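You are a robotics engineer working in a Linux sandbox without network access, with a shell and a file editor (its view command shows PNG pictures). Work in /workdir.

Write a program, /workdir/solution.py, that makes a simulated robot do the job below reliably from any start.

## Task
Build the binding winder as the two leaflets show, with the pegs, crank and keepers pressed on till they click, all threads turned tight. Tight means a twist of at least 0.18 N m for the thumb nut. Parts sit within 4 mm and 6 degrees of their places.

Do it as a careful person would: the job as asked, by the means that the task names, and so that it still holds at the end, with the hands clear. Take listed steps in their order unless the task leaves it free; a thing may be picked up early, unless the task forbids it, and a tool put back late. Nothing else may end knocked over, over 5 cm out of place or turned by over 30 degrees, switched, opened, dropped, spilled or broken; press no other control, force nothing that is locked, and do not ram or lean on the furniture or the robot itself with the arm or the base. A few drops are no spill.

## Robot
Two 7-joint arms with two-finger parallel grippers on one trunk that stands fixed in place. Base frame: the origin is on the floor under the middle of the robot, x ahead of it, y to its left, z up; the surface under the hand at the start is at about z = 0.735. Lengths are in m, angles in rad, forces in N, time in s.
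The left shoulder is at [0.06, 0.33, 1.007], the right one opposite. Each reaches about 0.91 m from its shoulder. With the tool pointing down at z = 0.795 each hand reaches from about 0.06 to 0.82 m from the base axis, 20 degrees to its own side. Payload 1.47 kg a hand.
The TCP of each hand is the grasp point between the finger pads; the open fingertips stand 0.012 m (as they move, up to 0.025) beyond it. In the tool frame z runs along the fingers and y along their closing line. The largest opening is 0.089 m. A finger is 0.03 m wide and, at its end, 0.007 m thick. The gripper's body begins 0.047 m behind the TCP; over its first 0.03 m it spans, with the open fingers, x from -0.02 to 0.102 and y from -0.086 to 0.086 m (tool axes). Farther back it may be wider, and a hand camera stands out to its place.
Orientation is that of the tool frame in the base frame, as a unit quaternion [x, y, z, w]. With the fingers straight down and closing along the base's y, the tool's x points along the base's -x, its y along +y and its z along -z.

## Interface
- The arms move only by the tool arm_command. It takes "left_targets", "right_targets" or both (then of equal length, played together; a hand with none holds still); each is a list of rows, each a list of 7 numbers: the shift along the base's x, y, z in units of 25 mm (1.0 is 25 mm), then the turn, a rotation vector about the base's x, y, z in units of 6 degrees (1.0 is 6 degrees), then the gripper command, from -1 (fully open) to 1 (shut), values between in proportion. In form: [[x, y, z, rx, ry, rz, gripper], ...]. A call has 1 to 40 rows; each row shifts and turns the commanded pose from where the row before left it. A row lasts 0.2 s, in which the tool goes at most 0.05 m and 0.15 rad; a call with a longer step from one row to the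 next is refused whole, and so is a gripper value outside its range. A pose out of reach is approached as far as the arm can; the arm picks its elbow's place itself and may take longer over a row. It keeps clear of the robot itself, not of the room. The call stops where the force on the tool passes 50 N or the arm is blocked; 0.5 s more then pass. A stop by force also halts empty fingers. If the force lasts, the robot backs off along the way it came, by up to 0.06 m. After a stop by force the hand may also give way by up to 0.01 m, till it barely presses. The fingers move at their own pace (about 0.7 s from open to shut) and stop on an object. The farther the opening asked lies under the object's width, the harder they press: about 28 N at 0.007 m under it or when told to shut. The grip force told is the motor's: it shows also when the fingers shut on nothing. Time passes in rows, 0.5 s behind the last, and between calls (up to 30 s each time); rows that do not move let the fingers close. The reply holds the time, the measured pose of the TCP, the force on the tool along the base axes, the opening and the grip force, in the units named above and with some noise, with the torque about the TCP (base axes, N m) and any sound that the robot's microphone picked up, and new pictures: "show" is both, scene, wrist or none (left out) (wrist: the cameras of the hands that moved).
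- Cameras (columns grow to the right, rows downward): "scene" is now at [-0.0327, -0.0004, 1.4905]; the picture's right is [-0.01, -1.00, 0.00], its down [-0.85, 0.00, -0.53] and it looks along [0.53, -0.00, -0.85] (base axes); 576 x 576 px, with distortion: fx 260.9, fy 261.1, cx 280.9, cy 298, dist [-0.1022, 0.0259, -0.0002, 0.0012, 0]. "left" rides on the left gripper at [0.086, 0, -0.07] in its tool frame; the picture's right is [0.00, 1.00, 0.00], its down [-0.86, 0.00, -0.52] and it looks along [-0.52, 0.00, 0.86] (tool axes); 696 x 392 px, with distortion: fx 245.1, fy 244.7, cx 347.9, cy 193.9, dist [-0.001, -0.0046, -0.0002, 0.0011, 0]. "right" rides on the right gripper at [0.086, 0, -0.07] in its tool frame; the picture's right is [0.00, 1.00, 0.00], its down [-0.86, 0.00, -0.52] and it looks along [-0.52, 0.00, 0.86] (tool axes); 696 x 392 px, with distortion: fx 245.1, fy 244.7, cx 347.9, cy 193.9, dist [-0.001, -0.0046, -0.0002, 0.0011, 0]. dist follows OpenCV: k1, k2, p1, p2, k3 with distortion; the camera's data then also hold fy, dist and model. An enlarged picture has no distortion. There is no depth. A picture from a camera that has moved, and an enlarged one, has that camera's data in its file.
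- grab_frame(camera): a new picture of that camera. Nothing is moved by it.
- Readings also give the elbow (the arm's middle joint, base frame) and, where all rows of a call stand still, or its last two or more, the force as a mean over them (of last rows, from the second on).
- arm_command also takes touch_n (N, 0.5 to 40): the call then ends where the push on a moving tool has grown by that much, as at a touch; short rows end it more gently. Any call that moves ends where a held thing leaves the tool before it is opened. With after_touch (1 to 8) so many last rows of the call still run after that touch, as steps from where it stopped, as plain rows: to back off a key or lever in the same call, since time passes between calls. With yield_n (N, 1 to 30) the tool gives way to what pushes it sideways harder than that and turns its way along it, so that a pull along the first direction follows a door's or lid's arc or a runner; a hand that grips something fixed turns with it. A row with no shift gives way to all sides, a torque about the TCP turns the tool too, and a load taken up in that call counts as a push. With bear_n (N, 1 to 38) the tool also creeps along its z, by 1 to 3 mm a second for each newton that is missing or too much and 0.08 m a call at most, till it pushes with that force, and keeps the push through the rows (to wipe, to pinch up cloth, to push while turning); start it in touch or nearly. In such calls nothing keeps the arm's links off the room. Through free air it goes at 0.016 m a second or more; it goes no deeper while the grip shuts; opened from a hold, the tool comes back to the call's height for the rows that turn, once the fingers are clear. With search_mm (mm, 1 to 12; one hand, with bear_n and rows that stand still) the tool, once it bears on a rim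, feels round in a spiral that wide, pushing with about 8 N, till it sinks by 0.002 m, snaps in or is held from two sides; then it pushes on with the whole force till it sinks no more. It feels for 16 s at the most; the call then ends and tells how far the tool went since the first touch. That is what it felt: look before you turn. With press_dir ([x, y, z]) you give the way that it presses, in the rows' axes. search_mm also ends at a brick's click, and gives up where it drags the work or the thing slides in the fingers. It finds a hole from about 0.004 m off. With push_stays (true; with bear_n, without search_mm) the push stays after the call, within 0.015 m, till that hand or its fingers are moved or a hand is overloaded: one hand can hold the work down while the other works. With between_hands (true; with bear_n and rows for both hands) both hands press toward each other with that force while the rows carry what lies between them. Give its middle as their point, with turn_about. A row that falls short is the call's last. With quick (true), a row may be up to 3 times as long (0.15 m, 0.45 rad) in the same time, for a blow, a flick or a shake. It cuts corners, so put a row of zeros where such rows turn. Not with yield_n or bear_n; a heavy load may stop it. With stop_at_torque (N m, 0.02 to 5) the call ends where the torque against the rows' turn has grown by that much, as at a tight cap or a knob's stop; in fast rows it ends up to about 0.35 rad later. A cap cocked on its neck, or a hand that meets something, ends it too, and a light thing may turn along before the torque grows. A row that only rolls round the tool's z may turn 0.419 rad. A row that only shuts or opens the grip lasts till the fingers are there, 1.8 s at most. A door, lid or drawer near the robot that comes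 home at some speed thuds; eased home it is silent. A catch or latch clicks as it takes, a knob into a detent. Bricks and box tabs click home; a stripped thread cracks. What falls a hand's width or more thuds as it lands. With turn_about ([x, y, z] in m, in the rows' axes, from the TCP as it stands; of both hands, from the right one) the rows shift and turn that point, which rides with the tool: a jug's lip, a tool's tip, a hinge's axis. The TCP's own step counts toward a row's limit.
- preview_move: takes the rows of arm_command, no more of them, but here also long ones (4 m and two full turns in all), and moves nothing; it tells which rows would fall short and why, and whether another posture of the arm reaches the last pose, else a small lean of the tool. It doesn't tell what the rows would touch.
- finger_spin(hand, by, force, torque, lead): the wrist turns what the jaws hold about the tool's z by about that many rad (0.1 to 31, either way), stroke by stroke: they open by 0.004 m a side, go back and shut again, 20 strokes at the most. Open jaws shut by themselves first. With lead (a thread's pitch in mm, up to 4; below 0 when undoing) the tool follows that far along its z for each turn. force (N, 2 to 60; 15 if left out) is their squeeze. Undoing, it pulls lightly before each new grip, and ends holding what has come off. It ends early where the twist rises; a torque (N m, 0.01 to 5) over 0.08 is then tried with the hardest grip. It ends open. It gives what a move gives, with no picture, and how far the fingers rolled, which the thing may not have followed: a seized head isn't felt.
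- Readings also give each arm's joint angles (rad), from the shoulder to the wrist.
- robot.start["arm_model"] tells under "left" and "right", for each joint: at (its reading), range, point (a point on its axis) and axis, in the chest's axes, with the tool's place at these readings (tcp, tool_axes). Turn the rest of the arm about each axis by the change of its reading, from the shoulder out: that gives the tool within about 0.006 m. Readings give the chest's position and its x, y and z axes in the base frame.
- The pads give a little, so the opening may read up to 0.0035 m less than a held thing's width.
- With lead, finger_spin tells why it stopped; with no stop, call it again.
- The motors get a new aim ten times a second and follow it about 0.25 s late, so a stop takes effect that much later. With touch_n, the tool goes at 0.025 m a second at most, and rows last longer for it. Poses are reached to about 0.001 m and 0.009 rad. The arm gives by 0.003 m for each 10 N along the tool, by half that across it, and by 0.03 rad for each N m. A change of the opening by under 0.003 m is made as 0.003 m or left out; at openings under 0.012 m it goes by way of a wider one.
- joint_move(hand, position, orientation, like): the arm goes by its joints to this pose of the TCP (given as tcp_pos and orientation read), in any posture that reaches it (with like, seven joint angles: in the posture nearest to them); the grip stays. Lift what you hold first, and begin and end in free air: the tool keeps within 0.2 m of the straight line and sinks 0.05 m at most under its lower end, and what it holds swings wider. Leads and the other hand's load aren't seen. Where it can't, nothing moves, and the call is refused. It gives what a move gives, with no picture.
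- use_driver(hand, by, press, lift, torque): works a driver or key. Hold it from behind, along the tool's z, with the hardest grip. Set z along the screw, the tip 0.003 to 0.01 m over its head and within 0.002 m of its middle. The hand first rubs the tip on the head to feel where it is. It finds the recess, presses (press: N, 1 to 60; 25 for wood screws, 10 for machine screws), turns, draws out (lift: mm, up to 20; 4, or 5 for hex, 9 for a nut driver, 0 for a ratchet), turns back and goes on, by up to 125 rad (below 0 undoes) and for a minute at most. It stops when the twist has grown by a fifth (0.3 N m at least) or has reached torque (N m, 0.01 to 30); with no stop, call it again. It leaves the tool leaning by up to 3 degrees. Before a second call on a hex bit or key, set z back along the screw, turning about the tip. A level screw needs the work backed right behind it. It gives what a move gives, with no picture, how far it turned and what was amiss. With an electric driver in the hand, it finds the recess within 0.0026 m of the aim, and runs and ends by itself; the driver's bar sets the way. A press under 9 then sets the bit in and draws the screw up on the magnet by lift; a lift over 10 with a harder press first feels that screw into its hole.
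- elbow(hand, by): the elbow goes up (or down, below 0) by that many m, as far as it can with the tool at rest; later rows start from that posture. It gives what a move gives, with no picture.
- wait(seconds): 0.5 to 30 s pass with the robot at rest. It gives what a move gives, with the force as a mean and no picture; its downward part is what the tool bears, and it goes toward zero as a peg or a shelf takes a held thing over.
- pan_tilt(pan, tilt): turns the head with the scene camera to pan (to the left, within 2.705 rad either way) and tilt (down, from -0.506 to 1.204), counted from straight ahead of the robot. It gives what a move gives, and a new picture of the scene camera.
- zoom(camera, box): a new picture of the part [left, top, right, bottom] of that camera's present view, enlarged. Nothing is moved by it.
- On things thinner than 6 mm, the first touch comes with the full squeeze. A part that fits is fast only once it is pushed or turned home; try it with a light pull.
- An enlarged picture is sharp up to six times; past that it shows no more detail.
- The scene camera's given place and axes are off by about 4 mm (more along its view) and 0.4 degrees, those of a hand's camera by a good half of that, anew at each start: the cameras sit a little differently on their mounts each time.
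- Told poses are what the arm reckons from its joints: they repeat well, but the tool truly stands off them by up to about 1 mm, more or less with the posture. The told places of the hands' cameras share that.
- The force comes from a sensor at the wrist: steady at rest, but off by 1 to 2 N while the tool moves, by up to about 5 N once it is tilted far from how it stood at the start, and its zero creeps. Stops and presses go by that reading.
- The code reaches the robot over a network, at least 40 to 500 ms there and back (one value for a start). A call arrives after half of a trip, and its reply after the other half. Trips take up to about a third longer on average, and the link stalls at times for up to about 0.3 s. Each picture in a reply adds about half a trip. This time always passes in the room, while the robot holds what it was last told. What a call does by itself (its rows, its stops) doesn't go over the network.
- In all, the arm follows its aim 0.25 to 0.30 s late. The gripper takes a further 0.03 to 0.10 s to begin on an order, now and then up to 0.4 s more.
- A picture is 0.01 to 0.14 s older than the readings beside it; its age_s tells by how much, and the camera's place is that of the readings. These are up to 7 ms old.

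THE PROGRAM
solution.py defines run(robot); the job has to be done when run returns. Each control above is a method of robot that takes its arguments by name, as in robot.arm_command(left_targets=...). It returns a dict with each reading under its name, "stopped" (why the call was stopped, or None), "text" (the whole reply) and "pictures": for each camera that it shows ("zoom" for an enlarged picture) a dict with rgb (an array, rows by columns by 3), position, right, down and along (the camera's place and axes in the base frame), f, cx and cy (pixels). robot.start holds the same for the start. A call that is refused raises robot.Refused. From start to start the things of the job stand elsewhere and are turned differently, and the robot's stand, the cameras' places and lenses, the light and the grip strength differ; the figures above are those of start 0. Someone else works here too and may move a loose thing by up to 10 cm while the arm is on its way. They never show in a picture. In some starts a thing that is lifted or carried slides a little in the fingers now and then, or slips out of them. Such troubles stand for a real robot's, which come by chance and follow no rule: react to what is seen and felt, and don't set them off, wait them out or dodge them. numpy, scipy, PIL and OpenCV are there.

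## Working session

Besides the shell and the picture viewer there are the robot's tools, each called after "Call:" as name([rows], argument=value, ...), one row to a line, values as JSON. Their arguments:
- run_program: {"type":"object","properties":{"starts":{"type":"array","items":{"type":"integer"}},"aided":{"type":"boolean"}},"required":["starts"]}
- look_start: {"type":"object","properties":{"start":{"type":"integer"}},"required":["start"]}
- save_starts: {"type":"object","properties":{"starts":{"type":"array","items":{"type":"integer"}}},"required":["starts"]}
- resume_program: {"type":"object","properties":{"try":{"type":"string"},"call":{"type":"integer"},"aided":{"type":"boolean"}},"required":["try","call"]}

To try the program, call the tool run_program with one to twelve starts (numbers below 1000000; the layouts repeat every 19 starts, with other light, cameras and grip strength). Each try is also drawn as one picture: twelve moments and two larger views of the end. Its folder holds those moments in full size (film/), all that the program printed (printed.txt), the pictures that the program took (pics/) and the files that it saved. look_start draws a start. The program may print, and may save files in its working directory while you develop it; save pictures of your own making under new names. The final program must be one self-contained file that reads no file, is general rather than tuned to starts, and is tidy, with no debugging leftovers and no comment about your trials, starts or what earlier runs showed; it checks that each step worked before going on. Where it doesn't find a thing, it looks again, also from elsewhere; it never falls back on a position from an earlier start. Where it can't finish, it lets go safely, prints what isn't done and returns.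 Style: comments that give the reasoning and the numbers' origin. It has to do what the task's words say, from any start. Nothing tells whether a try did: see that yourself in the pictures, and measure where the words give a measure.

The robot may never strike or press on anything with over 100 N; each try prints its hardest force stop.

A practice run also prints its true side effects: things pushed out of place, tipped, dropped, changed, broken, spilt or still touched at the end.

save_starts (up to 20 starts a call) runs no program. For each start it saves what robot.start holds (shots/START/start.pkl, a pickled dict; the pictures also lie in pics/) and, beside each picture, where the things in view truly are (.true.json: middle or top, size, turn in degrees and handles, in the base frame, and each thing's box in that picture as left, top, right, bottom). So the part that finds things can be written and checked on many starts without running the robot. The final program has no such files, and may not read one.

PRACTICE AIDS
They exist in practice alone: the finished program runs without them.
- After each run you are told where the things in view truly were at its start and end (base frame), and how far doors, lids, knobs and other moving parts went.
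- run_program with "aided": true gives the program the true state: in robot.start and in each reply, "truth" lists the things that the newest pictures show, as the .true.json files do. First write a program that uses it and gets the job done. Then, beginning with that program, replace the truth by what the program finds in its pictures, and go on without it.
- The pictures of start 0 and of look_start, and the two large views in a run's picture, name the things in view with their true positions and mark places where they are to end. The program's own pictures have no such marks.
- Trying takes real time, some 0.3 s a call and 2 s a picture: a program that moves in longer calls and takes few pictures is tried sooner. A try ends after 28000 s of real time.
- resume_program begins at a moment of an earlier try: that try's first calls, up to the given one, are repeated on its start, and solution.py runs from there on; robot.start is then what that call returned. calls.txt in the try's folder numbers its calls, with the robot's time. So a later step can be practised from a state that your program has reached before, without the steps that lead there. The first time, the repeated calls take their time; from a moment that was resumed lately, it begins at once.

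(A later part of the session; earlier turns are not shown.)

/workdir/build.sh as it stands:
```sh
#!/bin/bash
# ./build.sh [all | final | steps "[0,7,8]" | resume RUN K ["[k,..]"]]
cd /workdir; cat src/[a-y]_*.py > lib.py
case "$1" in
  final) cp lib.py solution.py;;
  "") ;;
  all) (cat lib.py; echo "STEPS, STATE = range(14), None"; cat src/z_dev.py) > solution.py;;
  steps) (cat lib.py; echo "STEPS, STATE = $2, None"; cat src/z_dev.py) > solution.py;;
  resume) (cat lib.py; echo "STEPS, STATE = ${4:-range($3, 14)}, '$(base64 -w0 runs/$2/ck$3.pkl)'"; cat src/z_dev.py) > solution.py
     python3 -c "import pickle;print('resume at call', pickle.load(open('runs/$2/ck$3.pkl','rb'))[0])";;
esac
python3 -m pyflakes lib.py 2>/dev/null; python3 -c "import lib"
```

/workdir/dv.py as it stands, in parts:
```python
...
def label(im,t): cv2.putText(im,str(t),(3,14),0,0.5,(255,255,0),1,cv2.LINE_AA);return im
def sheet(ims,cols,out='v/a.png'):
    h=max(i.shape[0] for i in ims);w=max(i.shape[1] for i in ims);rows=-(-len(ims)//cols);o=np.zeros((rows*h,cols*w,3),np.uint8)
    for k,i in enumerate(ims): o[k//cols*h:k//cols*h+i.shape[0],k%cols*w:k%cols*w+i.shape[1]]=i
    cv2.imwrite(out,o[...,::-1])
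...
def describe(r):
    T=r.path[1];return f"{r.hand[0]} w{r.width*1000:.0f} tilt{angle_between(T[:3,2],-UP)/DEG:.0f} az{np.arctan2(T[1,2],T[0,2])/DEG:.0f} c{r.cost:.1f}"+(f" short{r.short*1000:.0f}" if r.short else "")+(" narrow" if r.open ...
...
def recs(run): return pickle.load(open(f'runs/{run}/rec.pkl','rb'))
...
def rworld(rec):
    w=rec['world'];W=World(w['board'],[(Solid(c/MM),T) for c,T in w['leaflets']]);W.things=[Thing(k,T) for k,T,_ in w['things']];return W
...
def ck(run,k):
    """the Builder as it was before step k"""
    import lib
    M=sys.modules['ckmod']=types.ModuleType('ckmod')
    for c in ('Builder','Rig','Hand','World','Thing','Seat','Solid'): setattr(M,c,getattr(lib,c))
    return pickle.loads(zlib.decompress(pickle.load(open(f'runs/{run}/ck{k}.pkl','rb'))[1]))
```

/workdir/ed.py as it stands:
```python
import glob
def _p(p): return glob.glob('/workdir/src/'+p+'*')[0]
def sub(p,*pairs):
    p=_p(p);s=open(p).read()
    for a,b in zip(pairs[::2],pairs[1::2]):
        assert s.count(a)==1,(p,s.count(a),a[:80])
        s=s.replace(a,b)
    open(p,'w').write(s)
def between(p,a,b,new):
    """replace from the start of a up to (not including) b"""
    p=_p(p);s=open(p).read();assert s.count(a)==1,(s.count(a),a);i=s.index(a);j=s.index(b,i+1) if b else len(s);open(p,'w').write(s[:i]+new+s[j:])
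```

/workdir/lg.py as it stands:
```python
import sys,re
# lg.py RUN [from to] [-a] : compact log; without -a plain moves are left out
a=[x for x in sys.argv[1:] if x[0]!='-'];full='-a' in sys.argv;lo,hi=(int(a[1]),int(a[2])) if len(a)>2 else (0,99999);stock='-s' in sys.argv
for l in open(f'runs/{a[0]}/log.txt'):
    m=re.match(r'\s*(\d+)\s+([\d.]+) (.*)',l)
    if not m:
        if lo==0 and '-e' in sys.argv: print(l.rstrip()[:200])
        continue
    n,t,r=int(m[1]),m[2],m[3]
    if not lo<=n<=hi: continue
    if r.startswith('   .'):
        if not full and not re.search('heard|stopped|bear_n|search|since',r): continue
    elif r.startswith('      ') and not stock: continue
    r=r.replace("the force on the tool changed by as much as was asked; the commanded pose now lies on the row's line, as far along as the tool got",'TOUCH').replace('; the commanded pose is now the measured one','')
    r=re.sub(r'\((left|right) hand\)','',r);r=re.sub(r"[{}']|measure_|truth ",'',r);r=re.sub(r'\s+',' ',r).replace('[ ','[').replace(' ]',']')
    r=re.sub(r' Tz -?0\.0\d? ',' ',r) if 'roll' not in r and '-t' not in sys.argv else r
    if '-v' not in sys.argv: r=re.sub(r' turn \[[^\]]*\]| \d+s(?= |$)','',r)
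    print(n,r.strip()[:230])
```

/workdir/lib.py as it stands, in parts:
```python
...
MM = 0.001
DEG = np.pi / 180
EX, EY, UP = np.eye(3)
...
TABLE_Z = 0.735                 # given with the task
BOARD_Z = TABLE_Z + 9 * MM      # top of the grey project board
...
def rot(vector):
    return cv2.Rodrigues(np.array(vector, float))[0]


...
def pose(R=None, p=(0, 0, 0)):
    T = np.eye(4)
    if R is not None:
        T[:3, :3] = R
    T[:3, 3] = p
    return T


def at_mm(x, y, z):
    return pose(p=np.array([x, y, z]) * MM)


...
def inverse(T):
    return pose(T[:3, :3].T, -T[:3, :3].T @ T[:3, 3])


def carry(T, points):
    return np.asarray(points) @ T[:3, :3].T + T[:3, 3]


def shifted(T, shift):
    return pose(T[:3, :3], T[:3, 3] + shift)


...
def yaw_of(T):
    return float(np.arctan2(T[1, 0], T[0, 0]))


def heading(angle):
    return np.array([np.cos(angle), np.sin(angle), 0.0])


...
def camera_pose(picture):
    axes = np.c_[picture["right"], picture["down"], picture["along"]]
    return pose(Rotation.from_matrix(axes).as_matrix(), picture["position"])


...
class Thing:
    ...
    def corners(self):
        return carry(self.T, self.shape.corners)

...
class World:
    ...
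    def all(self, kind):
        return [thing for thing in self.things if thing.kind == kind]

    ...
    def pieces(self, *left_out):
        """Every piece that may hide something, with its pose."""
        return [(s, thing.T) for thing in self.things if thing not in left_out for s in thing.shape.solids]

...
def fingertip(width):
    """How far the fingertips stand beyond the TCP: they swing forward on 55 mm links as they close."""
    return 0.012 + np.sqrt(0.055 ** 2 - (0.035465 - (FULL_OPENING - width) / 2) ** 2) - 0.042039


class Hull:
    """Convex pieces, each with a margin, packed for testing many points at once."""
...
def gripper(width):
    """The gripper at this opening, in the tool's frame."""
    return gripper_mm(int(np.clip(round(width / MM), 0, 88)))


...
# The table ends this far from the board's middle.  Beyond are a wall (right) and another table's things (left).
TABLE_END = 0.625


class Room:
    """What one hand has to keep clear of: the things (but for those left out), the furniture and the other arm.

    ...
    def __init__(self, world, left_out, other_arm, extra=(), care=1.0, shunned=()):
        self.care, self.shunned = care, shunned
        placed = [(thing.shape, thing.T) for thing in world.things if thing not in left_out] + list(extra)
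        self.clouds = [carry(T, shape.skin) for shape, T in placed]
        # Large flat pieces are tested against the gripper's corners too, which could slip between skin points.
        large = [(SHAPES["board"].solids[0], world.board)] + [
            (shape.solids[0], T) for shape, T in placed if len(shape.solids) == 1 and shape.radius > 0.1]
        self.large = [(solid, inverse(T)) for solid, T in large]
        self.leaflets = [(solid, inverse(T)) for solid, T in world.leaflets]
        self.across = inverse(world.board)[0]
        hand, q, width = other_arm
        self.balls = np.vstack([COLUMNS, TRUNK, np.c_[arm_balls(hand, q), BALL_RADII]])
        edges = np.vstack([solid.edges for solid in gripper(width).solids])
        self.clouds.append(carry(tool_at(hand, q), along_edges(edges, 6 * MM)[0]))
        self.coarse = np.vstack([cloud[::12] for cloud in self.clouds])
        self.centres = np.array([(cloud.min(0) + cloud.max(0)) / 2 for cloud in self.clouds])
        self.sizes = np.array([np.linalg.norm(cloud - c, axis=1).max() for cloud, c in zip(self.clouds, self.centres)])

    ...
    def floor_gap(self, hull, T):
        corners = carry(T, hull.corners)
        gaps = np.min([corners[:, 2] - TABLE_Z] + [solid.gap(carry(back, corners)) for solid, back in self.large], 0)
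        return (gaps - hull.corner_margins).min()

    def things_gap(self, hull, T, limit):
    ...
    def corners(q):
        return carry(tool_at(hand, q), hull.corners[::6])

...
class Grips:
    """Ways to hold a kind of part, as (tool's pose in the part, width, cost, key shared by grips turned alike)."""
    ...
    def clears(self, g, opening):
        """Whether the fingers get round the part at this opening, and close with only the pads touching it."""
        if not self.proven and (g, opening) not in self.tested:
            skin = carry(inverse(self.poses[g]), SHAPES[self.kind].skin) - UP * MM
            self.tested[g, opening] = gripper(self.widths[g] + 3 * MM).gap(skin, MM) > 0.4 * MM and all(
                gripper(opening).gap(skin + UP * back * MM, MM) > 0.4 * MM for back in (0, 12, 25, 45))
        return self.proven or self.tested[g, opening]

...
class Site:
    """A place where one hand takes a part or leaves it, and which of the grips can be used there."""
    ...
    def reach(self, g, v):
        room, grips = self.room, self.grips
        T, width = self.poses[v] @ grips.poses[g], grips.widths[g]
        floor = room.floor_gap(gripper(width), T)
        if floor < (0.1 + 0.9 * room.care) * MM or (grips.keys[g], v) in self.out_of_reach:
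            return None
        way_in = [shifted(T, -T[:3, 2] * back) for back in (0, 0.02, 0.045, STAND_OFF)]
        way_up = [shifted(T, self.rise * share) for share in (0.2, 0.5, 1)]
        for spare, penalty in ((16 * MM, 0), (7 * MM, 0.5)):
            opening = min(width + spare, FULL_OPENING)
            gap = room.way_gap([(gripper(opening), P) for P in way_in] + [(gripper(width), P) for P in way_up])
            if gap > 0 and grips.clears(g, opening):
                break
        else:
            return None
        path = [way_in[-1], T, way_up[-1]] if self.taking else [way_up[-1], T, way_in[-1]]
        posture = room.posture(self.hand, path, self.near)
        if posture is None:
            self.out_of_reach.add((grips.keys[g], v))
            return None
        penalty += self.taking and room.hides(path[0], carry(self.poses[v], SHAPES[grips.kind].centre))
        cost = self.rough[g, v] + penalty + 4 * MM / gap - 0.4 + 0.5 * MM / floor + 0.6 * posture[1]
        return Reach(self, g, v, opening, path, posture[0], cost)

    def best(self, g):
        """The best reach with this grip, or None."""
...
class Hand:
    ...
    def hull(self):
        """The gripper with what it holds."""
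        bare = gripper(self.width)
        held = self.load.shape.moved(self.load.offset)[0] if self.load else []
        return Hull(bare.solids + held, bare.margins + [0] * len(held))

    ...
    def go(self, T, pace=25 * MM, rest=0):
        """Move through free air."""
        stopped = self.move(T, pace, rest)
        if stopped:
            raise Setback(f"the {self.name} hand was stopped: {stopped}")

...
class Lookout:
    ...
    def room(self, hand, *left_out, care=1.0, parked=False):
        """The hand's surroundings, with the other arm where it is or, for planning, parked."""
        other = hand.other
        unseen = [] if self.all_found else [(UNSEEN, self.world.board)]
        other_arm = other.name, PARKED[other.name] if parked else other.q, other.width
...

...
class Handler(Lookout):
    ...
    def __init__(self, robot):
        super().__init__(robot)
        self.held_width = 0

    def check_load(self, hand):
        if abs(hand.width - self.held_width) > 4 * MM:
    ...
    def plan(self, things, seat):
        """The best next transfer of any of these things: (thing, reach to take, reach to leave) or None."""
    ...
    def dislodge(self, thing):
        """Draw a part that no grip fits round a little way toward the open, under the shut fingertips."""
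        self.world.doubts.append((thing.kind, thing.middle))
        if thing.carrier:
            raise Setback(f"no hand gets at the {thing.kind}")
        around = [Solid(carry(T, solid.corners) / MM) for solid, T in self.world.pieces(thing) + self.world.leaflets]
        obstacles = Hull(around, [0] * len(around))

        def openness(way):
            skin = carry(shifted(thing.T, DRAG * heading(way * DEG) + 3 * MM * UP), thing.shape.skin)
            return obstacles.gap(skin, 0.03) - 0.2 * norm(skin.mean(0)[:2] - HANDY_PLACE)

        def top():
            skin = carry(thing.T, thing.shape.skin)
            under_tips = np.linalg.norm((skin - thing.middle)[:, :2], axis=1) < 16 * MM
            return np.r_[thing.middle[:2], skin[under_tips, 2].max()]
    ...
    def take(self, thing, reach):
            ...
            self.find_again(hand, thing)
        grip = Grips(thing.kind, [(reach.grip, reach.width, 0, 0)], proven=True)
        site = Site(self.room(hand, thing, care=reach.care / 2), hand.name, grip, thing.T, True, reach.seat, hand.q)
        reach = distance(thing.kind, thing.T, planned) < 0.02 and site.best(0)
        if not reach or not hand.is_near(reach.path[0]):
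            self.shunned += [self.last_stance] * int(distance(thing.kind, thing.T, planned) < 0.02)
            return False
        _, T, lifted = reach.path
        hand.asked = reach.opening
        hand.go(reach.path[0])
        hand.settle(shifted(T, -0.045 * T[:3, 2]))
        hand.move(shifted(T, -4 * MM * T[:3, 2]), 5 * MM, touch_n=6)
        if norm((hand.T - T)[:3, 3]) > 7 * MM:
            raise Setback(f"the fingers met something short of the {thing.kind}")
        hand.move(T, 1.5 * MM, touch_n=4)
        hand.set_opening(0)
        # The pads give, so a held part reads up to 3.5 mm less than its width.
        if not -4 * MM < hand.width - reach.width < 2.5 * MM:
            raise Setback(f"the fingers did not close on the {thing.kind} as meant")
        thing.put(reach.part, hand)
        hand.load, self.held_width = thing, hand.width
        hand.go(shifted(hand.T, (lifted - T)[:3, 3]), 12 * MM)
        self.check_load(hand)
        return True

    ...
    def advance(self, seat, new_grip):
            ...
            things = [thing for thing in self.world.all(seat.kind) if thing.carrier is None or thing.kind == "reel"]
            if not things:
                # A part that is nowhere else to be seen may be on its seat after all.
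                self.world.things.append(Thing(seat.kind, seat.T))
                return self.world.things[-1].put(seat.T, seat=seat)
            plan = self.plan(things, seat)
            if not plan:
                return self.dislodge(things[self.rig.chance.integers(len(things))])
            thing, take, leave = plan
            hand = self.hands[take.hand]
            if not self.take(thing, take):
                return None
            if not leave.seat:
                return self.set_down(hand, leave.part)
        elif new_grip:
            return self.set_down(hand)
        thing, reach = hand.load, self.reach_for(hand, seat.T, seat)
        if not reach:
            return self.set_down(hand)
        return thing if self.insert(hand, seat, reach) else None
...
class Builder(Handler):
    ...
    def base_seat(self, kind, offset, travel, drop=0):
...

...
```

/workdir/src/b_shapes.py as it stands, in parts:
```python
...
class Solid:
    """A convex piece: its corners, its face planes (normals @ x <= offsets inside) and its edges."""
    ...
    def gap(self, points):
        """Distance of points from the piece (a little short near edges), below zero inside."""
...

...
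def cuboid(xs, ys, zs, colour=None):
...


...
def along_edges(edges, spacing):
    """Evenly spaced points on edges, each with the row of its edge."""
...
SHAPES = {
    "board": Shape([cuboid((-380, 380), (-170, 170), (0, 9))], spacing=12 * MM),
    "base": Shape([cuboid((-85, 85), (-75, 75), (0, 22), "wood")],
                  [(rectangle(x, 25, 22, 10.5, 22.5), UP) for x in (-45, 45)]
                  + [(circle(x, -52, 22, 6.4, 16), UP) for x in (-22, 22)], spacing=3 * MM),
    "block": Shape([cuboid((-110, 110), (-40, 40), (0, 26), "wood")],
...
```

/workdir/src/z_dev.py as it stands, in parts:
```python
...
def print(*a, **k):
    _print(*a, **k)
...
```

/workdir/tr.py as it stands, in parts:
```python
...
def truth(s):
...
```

View /workdir/runs/026_start103/film.png

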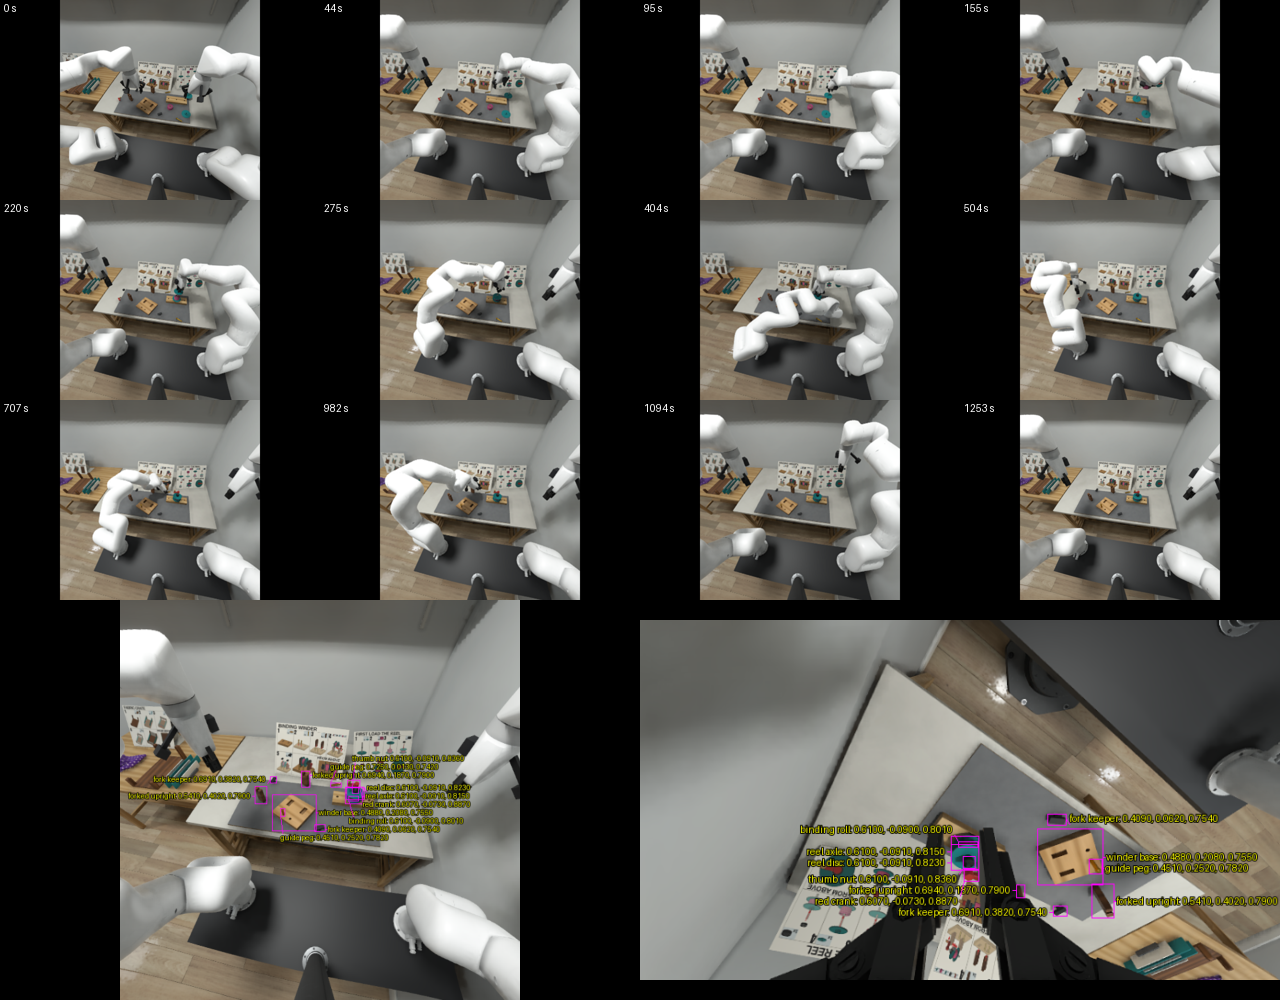

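```bash
cd /workdir && python - <<'E'
from dv import *
calls=[l.split() for l in open('runs/026_start103/calls.txt') if l[0].isdigit()]
zc=[int(c[0]) for c in calls if c[3]=='zoom']
Z=sorted(glob.glob('runs/026_start103/pics/*_zoom.png'),key=lambda p:int(p.split('/')[-1].split('_')[0]))
print(len(zc),len(Z))
print(open(Z[-1].replace('.png','.json')).read()[:600])
ims=[]
for c,p in zip(zc,Z):
    J=json.load(open(p.replace('.png','.json')))
    if c>440 and J['position'][2]<1.3:
        print(c,p.split('/')[-1],np.round(J['position'],3),np.round(J['along'],2))
        ims.append(label(cv2.resize(cv2.imread(p)[...,::-1].copy(),(348,195)),str(c)))
sheet(ims[:24],4)
E
```

```text
190 190
{"position": [-0.0278, 0.0125, 1.4977], "right": [0.1661, -0.9861, 0.0], "down": [-0.7831, -0.1319, -0.6078], "along": [0.5993, 0.101, -0.7941], "f": 963.4, "cx": -201.1, "cy": 4.9, "age_s": 0.023}
447 491_zoom.png [0.67 0.04 0.94] [ 0.24 -0.11 -0.96]
453 497_zoom.png [0.68 0.03 0.94] [ 0.15  0.05 -0.99]
456 500_zoom.png [0.7  0.01 0.94] [ 0.08  0.07 -0.99]
459 503_zoom.png [0.71 0.04 0.94] [ 0.03 -0.   -1.  ]
481 526_zoom.png [0.63 0.17 0.82] [ 0.5  -0.82 -0.28]
486 532_zoom.png [0.7  0.04 0.94] [ 0.05  0.   -1.  ]
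508 555_zoom.png [0.63 0.17 0.82] [ 0.5  -0.83 -0.27]
512 559_zoom.png [0.7  0.04 0.94] [ 0.09  0.02 -1.  ]
531 579_zoom.png [0.63 0.17 0.82] [ 0.5  -0.82 -0.27]
536 584_zoom.png [0.7  0.04 0.94] [ 0.09  0.02 -1.  ]
552 601_zoom.png [0.63 0.17 0.82] [ 0.5  -0.82 -0.27]
556 605_zoom.png [0.64 0.17 0.85] [ 0.4  -0.8  -0.45]
576 625_zoom.png [ 0.69 -0.01  0.94] [ 0.15  0.18 -0.97]
582 632_zoom.png [0.64 0.17 0.85] [ 0.4  -0.8  -0.44]
600 650_zoom.png [0.63 0.17 0.82] [ 0.5  -0.82 -0.27]
605 655_zoom.png [0.7  0.04 0.94] [ 0.07  0.01 -1.  ]
624 675_zoom.png [0.63 0.17 0.82] [ 0.5  -0.83 -0.27]
627 678_zoom.png [0.64 0.17 0.85] [ 0.42 -0.79 -0.45]
646 698_zoom.png [0.63 0.17 0.82] [ 0.49 -0.83 -0.27]
650 702_zoom.png [0.64 0.17 0.85] [ 0.39 -0.8  -0.45]
```

View /workdir/v/a.png

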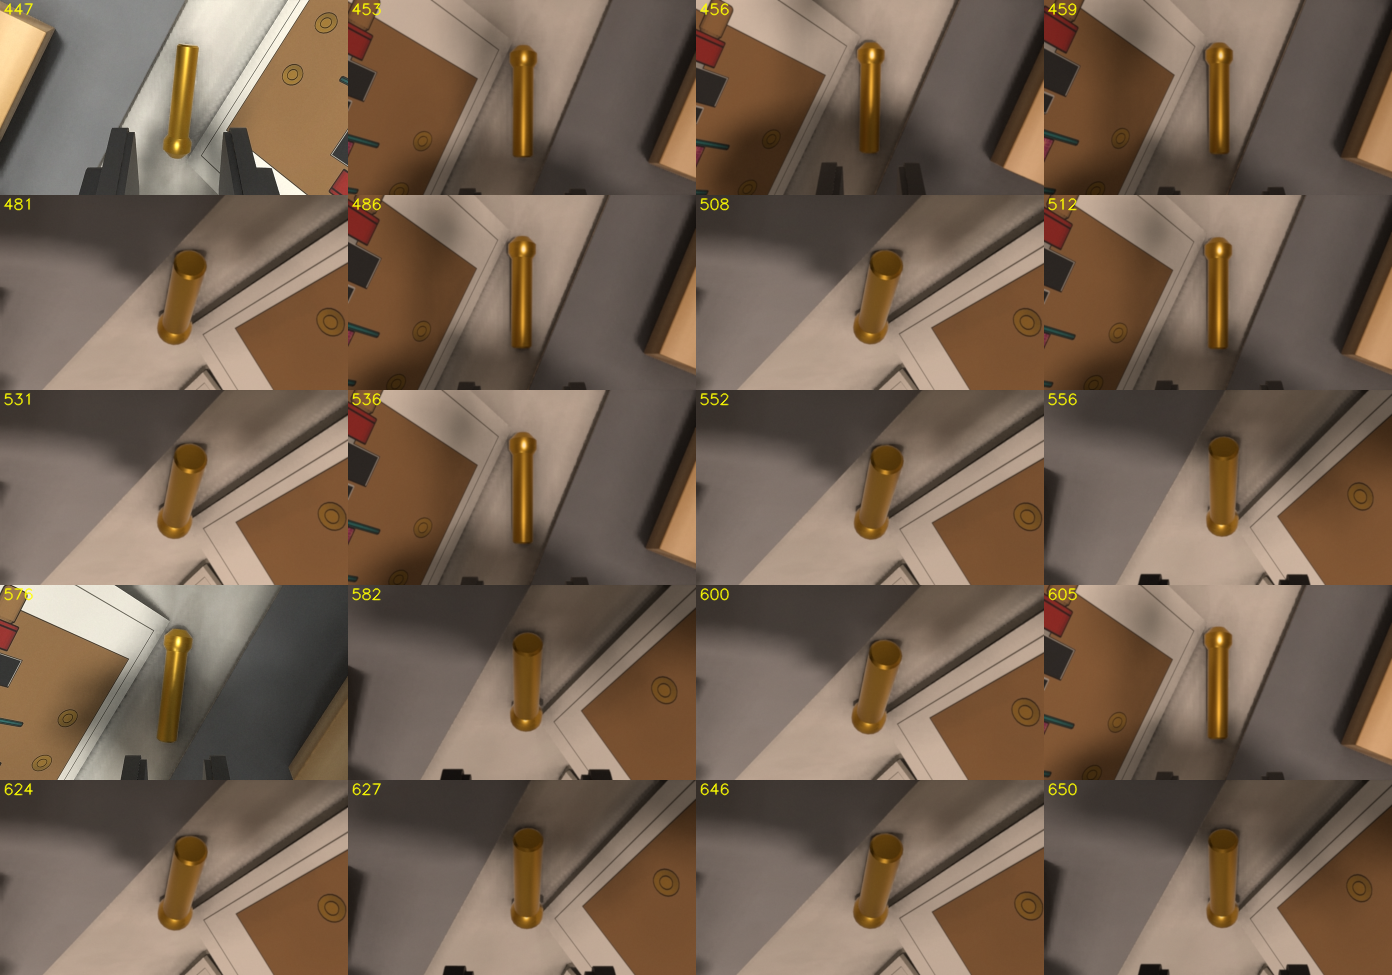

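```bash
cd /workdir && python lg.py 022_start46 -s | grep -n -A46 "STEP 8" | cut -c1-230 | grep -v -E "refind (base|block)|^[0-9]+-[0-9]+ (base|block|reel|upright|keeper) "; python - <<'E'
from dv import *
R=recs('022_start46')
ks=[k for k,r in enumerate(R) if r['name']=='refind' and r['kind']=='peg' and r['after'][0,3]>.68]
print(ks)
r=R[ks[0]];W=rworld(r)
print('board',np.round(W.board[:3,3]*1000,1),yaw_of(W.board)/DEG)
for s,T in W.leaflets: print(np.round(T[:3,3]*1000,1),round(yaw_of(T)/DEG,1),np.round(carry(T,s.corners)*1000).tolist())
print([t for t in r['truth'] if 'leaf' in t['name'] or 'board' in t['name']])
from tr import truth
print([t for t in (truth(8).values() if isinstance(truth(8),dict) else truth(8)) if 'leaf' in str(t)])
E
```

```text
131:422 STEP 8 press the right peg in real 2020
132-422 PLAN M58 peg l w12 tilt43 az-54 c1.8 short0 open19 care1 -> l w12 tilt45 az33 c1.9 short0 open28 care1 seat real 2021
133-422 TAKE peg
134-425 M59 refind peg True share 0.58 moved [-0.7 -0. 0.1] | off [-0.5 -0.3 0.1] tilt 87.8/88 yaw 22.6/-145.0
135-425 PLAN M60 peg l w12 tilt32 az-72 c1.9 short0 open19 care1 -> l w12 tilt33 az-115 c0.7 short0 open28 care1 stopover real 2032
136-425 TAKE peg
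137-429 M61 refind peg True share 0.92 moved [0.3 0. 0.] | off [-0.3 -0.3 0.2] tilt 87.8/88 yaw 22.8/-145.0
138-433 . a l 4 touch_n: 4 [716.6 40.8 772.4] F [0.6, 0.8, 0.8] w 28.0 stopped in row 3 : TOUCH
139-434 . a l 1 [716.4 40.9 775.5] F [0.6, 1.2, 1.5] w 0.0 stopped in row 1 : the held thing left the tool
140-434 PRINT Trying again: the fingers did not close on the peg as meant
141-435 TAKE_STOCK
147-443 peg [450.7 251.4 785.2] | off [0.7 0.4 3.2] tilt 0.9/1 yaw 90.7/131.0
152-443 peg [727.6 14.7 742.1] | off [-0.4 0.7 0.1] tilt 87.9/88 yaw -135.3/-154.0
153-443 PLAN M64 peg l w12 tilt43 az-53 c3.4 short0 open19 care1 -> l w12 tilt43 az-30 c0.6 short0 open28 care1 stopover real 2110
154-443 TAKE peg
155-447 M65 refind peg True share 0.57 moved [-0.5 -0.6 0.1] | off [-1. 0.2 0.2] tilt 87.8/88 yaw 22.8/-154.0
156-447 PLAN M66 peg l w12 tilt32 az-64 c2.9 short0 open19 care1 -> l w12 tilt33 az-50 c0.6 short0 open28 care1 stopover real 2146
157-447 TAKE peg
158-451 M67 refind peg True share 0.88 moved [0.4 0.1 -0.] | off [-0.6 0.3 0.1] tilt 87.8/88 yaw 23.0/-154.0
159-457 . a l 9 touch_n: 6 [715.8 42. 774.1] F [0.8, 0.4, 0.9] w 28.0 stopped in row 9 : TOUCH
160-457 PRINT Trying again: the fingers met something short of the peg
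161-458 TAKE_STOCK
167-466 peg [450.7 251.4 785.2] | off [0.7 0.4 3.2] tilt 0.9/1 yaw 90.7/131.0
172-466 peg [727.6 14.7 742.1] | off [-0.4 0.7 0.1] tilt 87.9/88 yaw -135.3/-154.0
173-466 PLAN M70 peg l w12 tilt43 az-53 c3.3 short0 open19 care1 -> l w12 tilt45 az33 c1.9 short0 open28 care1 seat real 2220
174-466 TAKE peg
175-470 M71 refind peg True share 0.80 moved [0.2 -0.9 -0.] | off [-0.2 -0.1 0.1] tilt 88.0/88 yaw 23.0/-154.0
176-470 PLAN M72 peg l w12 tilt32 az-64 c4.2 short0 open19 care1 -> l w12 tilt33 az-50 c0.6 short0 open28 care1 stopover real 2250
177-470 TAKE peg
[59, 61, 65, 67, 71, 73, 77, 79, 83, 85, 89, 91, 95, 97, 101, 103]
board [526.9 150.4 735. ] -90.05389924189797
[753.3 188.4 735. ] -93.1 [[764.0, 398.0, 735.0], [916.0, 390.0, 998.0], [959.0, 388.0, 735.0], [742.0, -21.0, 735.0], [894.0, -29.0, 998.0], [937.0, -32.0, 735.0]]
[ 839.6 -266.5  735. ] -76.1 [[796.0, -92.0, 735.0], [929.0, -59.0, 972.0], [985.0, -45.0, 735.0], [883.0, -441.0, 735.0], [1016.0, -408.0, 972.0], [1072.0, -394.0, 735.0]]
[{'name': 'winder project board', 'centre': [0.53, 0.15, 0.739], 'size': [0.76, 0.34, 0.009], 'yaw': -90.0, 'tilt': 0, 'foot_top_z': [0.735, 0.744]}, {'name': 'leaflet', 'centre': [0.853, 0.187, 0.868], 'size': [0.42, 0.193, 0.265], 'yaw': -93.0, 'tilt': 0, 'foot_top_z': [0.735, 1.0]}, {'name': 'reel leaflet', 'centre': [0.928, -0.24, 0.855], 'size': [0.36, 0.178, 0.239], 'yaw': -76.0, 'tilt': 0, 'foot_top_z': [0.735, 0.974]}]
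[{'name': 'leaflet', 'centre': [0.853, 0.186, 0.868], 'size': [0.42, 0.193, 0.265], 'yaw': -93.0, 'tilt': 0, 'foot_top_z': [0.735, 1.0], 'box': [232, 169, 354, 269]}]
```

```bash
cd /workdir && python - <<'E'
from dv import *
for run in sorted(glob.glob('runs/02[234]_*')):
    run=run.split('/')[1]
    try: R=recs(run)
    except Exception: continue
    rr=[r for r in R if r.get('truth')]
    r=rr[-1];B=r['world']['board']
    tb=[t for x in rr for t in x['truth'] if 'project board' in t['name']][-1]
    s=f"{run[9:]} L{int(run[9:])%19} board {np.round((B[:2,3]-tb['centre'][:2])*1000,1)} {yaw_of(B)/DEG-tb['yaw']:.1f}"
    for (c,T),name in zip(r['world']['leaflets'],('leaflet','reel leaflet')):
        tl=[t for x in rr for t in x['truth'] if t['name']==name]
        if tl:
            t=tl[-1];foot=np.array(t['centre'])-heading(t['yaw']*DEG+np.pi/2)*t['size'][1]/2
            s+=f" | {np.round((T[:3,:3].T@(T[:3,3]-foot))[:2]*1000,0)} {yaw_of(T)/DEG-t['yaw']:.1f}"
    print(s)
E
```

```text
33 L14 board [-1.1  0.6] -0.4 | [ 6. -4.] 0.6 | [ 7. -2.] -0.4
38 L0 board [0.2 0.6] -0.1 | [ 6. -4.] 0.9 | [ 6. -1.] 0.9
39 L1 board [-1.3  2.5] -0.6 | [ 7. -4.] 1.4 | [ 4. -4.] -0.6
44 L6 board [-2.3  0.2] -0.1 | [ 4. -4.] -0.1 | [ 7. -2.] -0.1
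45 L7 board [-1.2  1.2] -0.4 | [ 5. -4.] 0.6 | [ 7. -1.] 0.6
46 L8 board [-3.1  0.4] -0.1 | [ 4. -3.] -0.1 | [ 4. -3.] -0.1
49 L11 board [-0.2  0. ] -0.3 | [ 4. -5.] 0.7 | [ 5. -3.] -0.3
50 L12 board [-2.3  0.4] -0.2 | [ 2. -4.] -0.2 | [ 7. -1.] -1.2Traceback (most recent call last):
  File "<stdin>", line 7, in <module>
IndexError: list index out of range
```

```bash
cd /workdir && python - <<'E'
from ed import *
sub('g_arm','''TABLE_END = 0.625
''','''TABLE_END = 0.625
# The head camera places the board to within 3 mm, so fingers beside it keep clear of one that is larger by that.
WIDE_BOARD = cuboid((-383, 383), (-173, 173), (0, 9))
BOARD_RIM = along_edges(WIDE_BOARD.edges[WIDE_BOARD.edges[:, [2, 5]].min(1) > 0], 3 * MM)[0]
''',
'''        large = [(SHAPES["board"].solids[0], world.board)] + [''','''        large = [(WIDE_BOARD, world.board)] + [''',
'''        self.across = inverse(world.board)[0]
''','''        self.board, self.across = world.board, inverse(world.board)[0]
''',
'''        return (gaps - hull.corner_margins).min()
''','''        gap = (gaps - hull.corner_margins).min()
        # Slanting fingers that reach down beside the board may meet its rim between their corners.
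        return hull.gap(carry(inverse(T) @ self.board, BOARD_RIM), gap) if corners[:, 2].min() < BOARD_Z else gap
''')
sub('h_grips','''            if gap > 0 and grips.clears(g, opening):
''','''            off_floor = gap > 0 and all(room.floor_gap(gripper(opening), shifted(T, -T[:3, 2] * back * MM)) > 0
                                        for back in (0, 7, 15))
            if off_floor and grips.clears(g, opening):
''')
sub('k_hands','''        self.held_width = 0
''','''        self.held_width = 0
        self.missed_grips = 0       # in a row
''',
'''        """Draw a part that no grip fits round a little way toward the open, under the shut fingertips."""
        self.world.doubts.append((thing.kind, thing.middle))
''','''        """Draw a part that cannot be gripped where it lies a little way toward the open, under the shut fingertips."""
        self.world.doubts.append((thing.kind, thing.middle))
        self.missed_grips = 0
''',
'''        around = [Solid(carry(T, solid.corners) / MM) for solid, T in self.world.pieces(thing) + self.world.leaflets]
        obstacles = Hull(around, [0] * len(around))
''','''        pieces = self.world.pieces(thing) + self.world.leaflets + [(WIDE_BOARD, self.world.board)]
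        around = [Solid(carry(T, solid.corners) / MM) for solid, T in pieces
                  if carry(T, solid.corners)[:, 2].max() > thing.corners[:, 2].min() + 4 * MM]
        obstacles = Hull(around, [0] * len(around))
''',
'''DRAG * heading(way * DEG) + 3 * MM * UP), thing''','''DRAG * heading(way * DEG)), thing''',
'''        hand.asked = reach.opening
        hand.go(reach.path[0])
''','''        hand.asked = reach.opening
        self.missed_grips += 1
        hand.go(reach.path[0])
''',
'''        hand.load, self.held_width = thing, hand.width
''','''        hand.load, self.held_width, self.missed_grips = thing, hand.width, 0
''',
'''            thing, take, leave = plan
''','''            thing, take, leave = plan
            if self.missed_grips > 2:
                return self.dislodge(thing)
''')
E
./build.sh; cat > t48.py <<'E'
from dv import *
import time
b=ck('022_start46',8);W=b.world;b.shunned=[];b.missed_grips=0;W.__dict__.setdefault('doubts',[])
R=recs('022_start46');peg=[t for t in W.all('peg') if t.carrier is None][0]
trueB=pose(rot(-UP*90*DEG),(0.53,0.15,TABLE_Z))
rim=carry(trueB,along_edges(SHAPES['board'].solids[0].edges,MM)[0])
for k in (59,61,67):
    peg.T=R[k]['after'];t0=time.time()
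    p=b.plan([peg],b.base_seat('peg',at_mm(22,-52,6),16,6))
    if not p: print(k,None,time.time()-t0);continue
    r=p[1];T=r.path[1]
    print(k,describe(r),r.care,'open',r.opening,'->',describe(p[2]),bool(p[2].seat),'z on peg',round(carry(r.grip,UP*fingertip(r.width))[2]*1000),f'{time.time()-t0:.0f}s')
    g=Grips('peg',[(r.grip,r.width,0,0)],proven=True);r2=Site(b.room(b.hands[r.hand],peg,care=r.care/2),r.hand,g,peg.T,True,None,r.q).best(0)
    H=gripper(r2.opening);print('   retake open',r2.opening,'true board gap',round(H.gap(carry(inverse(T),rim),.02)*1000,1),'leaflet gap',round(min(s.gap(carry(inverse(L)@T,H.corners)).min() for s,L in W.leaflets)*1000,1))
E
OMP_NUM_THREADS=1 timeout 500 python t48.py
```

```text
59 r w12 tilt18 az69 c2.6 narrow 0.4 open 0.019 -> r w12 tilt15 az-22 c0.3 False z on peg 23 2s
   retake open 0.019 true board gap 0.1 leaflet gap 5.1
61 r w12 tilt18 az69 c2.7 narrow 0.4 open 0.019 -> r w12 tilt15 az-22 c0.3 False z on peg 23 2s
   retake open 0.019 true board gap 0.2 leaflet gap 4.9
67 l w12 tilt32 az-64 c2.0 narrow 1 open 0.019 -> l w12 tilt33 az-115 c0.7 False z on peg 19 1s
   retake open 0.019 true board gap 0.9 leaflet gap 11.9
```

```bash
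cd /workdir && cat build.sh && wc -l src/* && grep -n "WIDE_BOARD\|BOARD_RIM\|missed_grips" -r src && cat t48.py
```

```text
#!/bin/bash
# ./build.sh [all | final | steps "[0,7,8]" | resume RUN K ["[k,..]"]]
cd /workdir; cat src/[a-y]_*.py > lib.py
case "$1" in
  final) cp lib.py solution.py;;
  "") ;;
  all) (cat lib.py; echo "STEPS, STATE = range(14), None"; cat src/z_dev.py) > solution.py;;
  steps) (cat lib.py; echo "STEPS, STATE = $2, None"; cat src/z_dev.py) > solution.py;;
  resume) (cat lib.py; echo "STEPS, STATE = ${4:-range($3, 14)}, '$(base64 -w0 runs/$2/ck$3.pkl)'"; cat src/z_dev.py) > solution.py
     python3 -c "import pickle;print('resume at call', pickle.load(open('runs/$2/ck$3.pkl','rb'))[0])";;
esac
python3 -m pyflakes lib.py 2>/dev/null; python3 -c "import lib"
   130 src/a_head.py
   207 src/b_shapes.py
    95 src/c_view.py
   187 src/d_edges.py
    61 src/e_find.py
   310 src/f_world.py
   413 src/g_arm.py
   281 src/h_grips.py
   219 src/i_rig.py
   294 src/j_eyes.py
   349 src/k_hands.py
   273 src/l_job.py
   122 src/z_dev.py
  2941 total
src/g_arm.py:225:WIDE_BOARD = cuboid((-383, 383), (-173, 173), (0, 9))
src/g_arm.py:226:BOARD_RIM = along_edges(WIDE_BOARD.edges[WIDE_BOARD.edges[:, [2, 5]].min(1) > 0], 3 * MM)[0]
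src/g_arm.py:240:        large = [(WIDE_BOARD, world.board)] + [
src/g_arm.py:265:        return hull.gap(carry(inverse(T) @ self.board, BOARD_RIM), gap) if corners[:, 2].min() < BOARD_Z else gap
src/k_hands.py:19:        self.missed_grips = 0       # in a row
src/k_hands.py:44:        self.missed_grips = 0
src/k_hands.py:47:        pieces = self.world.pieces(thing) + self.world.leaflets + [(WIDE_BOARD, self.world.board)]
src/k_hands.py:93:        self.missed_grips += 1
src/k_hands.py:105:        hand.load, self.held_width, self.missed_grips = thing, hand.width, 0
src/k_hands.py:256:            if self.missed_grips > 2:
from dv import *
import time
b=ck('022_start46',8);W=b.world;b.shunned=[];b.missed_grips=0;W.__dict__.setdefault('doubts',[])
R=recs('022_start46');peg=[t for t in W.all('peg') if t.carrier is None][0]
trueB=pose(rot(-UP*90*DEG),(0.53,0.15,TABLE_Z))
rim=carry(trueB,along_edges(SHAPES['board'].solids[0].edges,MM)[0])
for k in (59,61,67):
    peg.T=R[k]['after'];t0=time.time()
    p=b.plan([peg],b.base_seat('peg',at_mm(22,-52,6),16,6))
    if not p: print(k,None,time.time()-t0);continue
    r=p[1];T=r.path[1]
    print(k,describe(r),r.care,'open',r.opening,'->',describe(p[2]),bool(p[2].seat),'z on peg',round(carry(r.grip,UP*fingertip(r.width))[2]*1000),f'{time.time()-t0:.0f}s')
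    g=Grips('peg',[(r.grip,r.width,0,0)],proven=True);r2=Site(b.room(b.hands[r.hand],peg,care=r.care/2),r.hand,g,peg.T,True,None,r.q).best(0)
    H=gripper(r2.opening);print('   retake open',r2.opening,'true board gap',round(H.gap(carry(inverse(T),rim),.02)*1000,1),'leaflet gap',round(min(s.gap(carry(inverse(L)@T,H.corners)).min() for s,L in W.leaflets)*1000,1))
```

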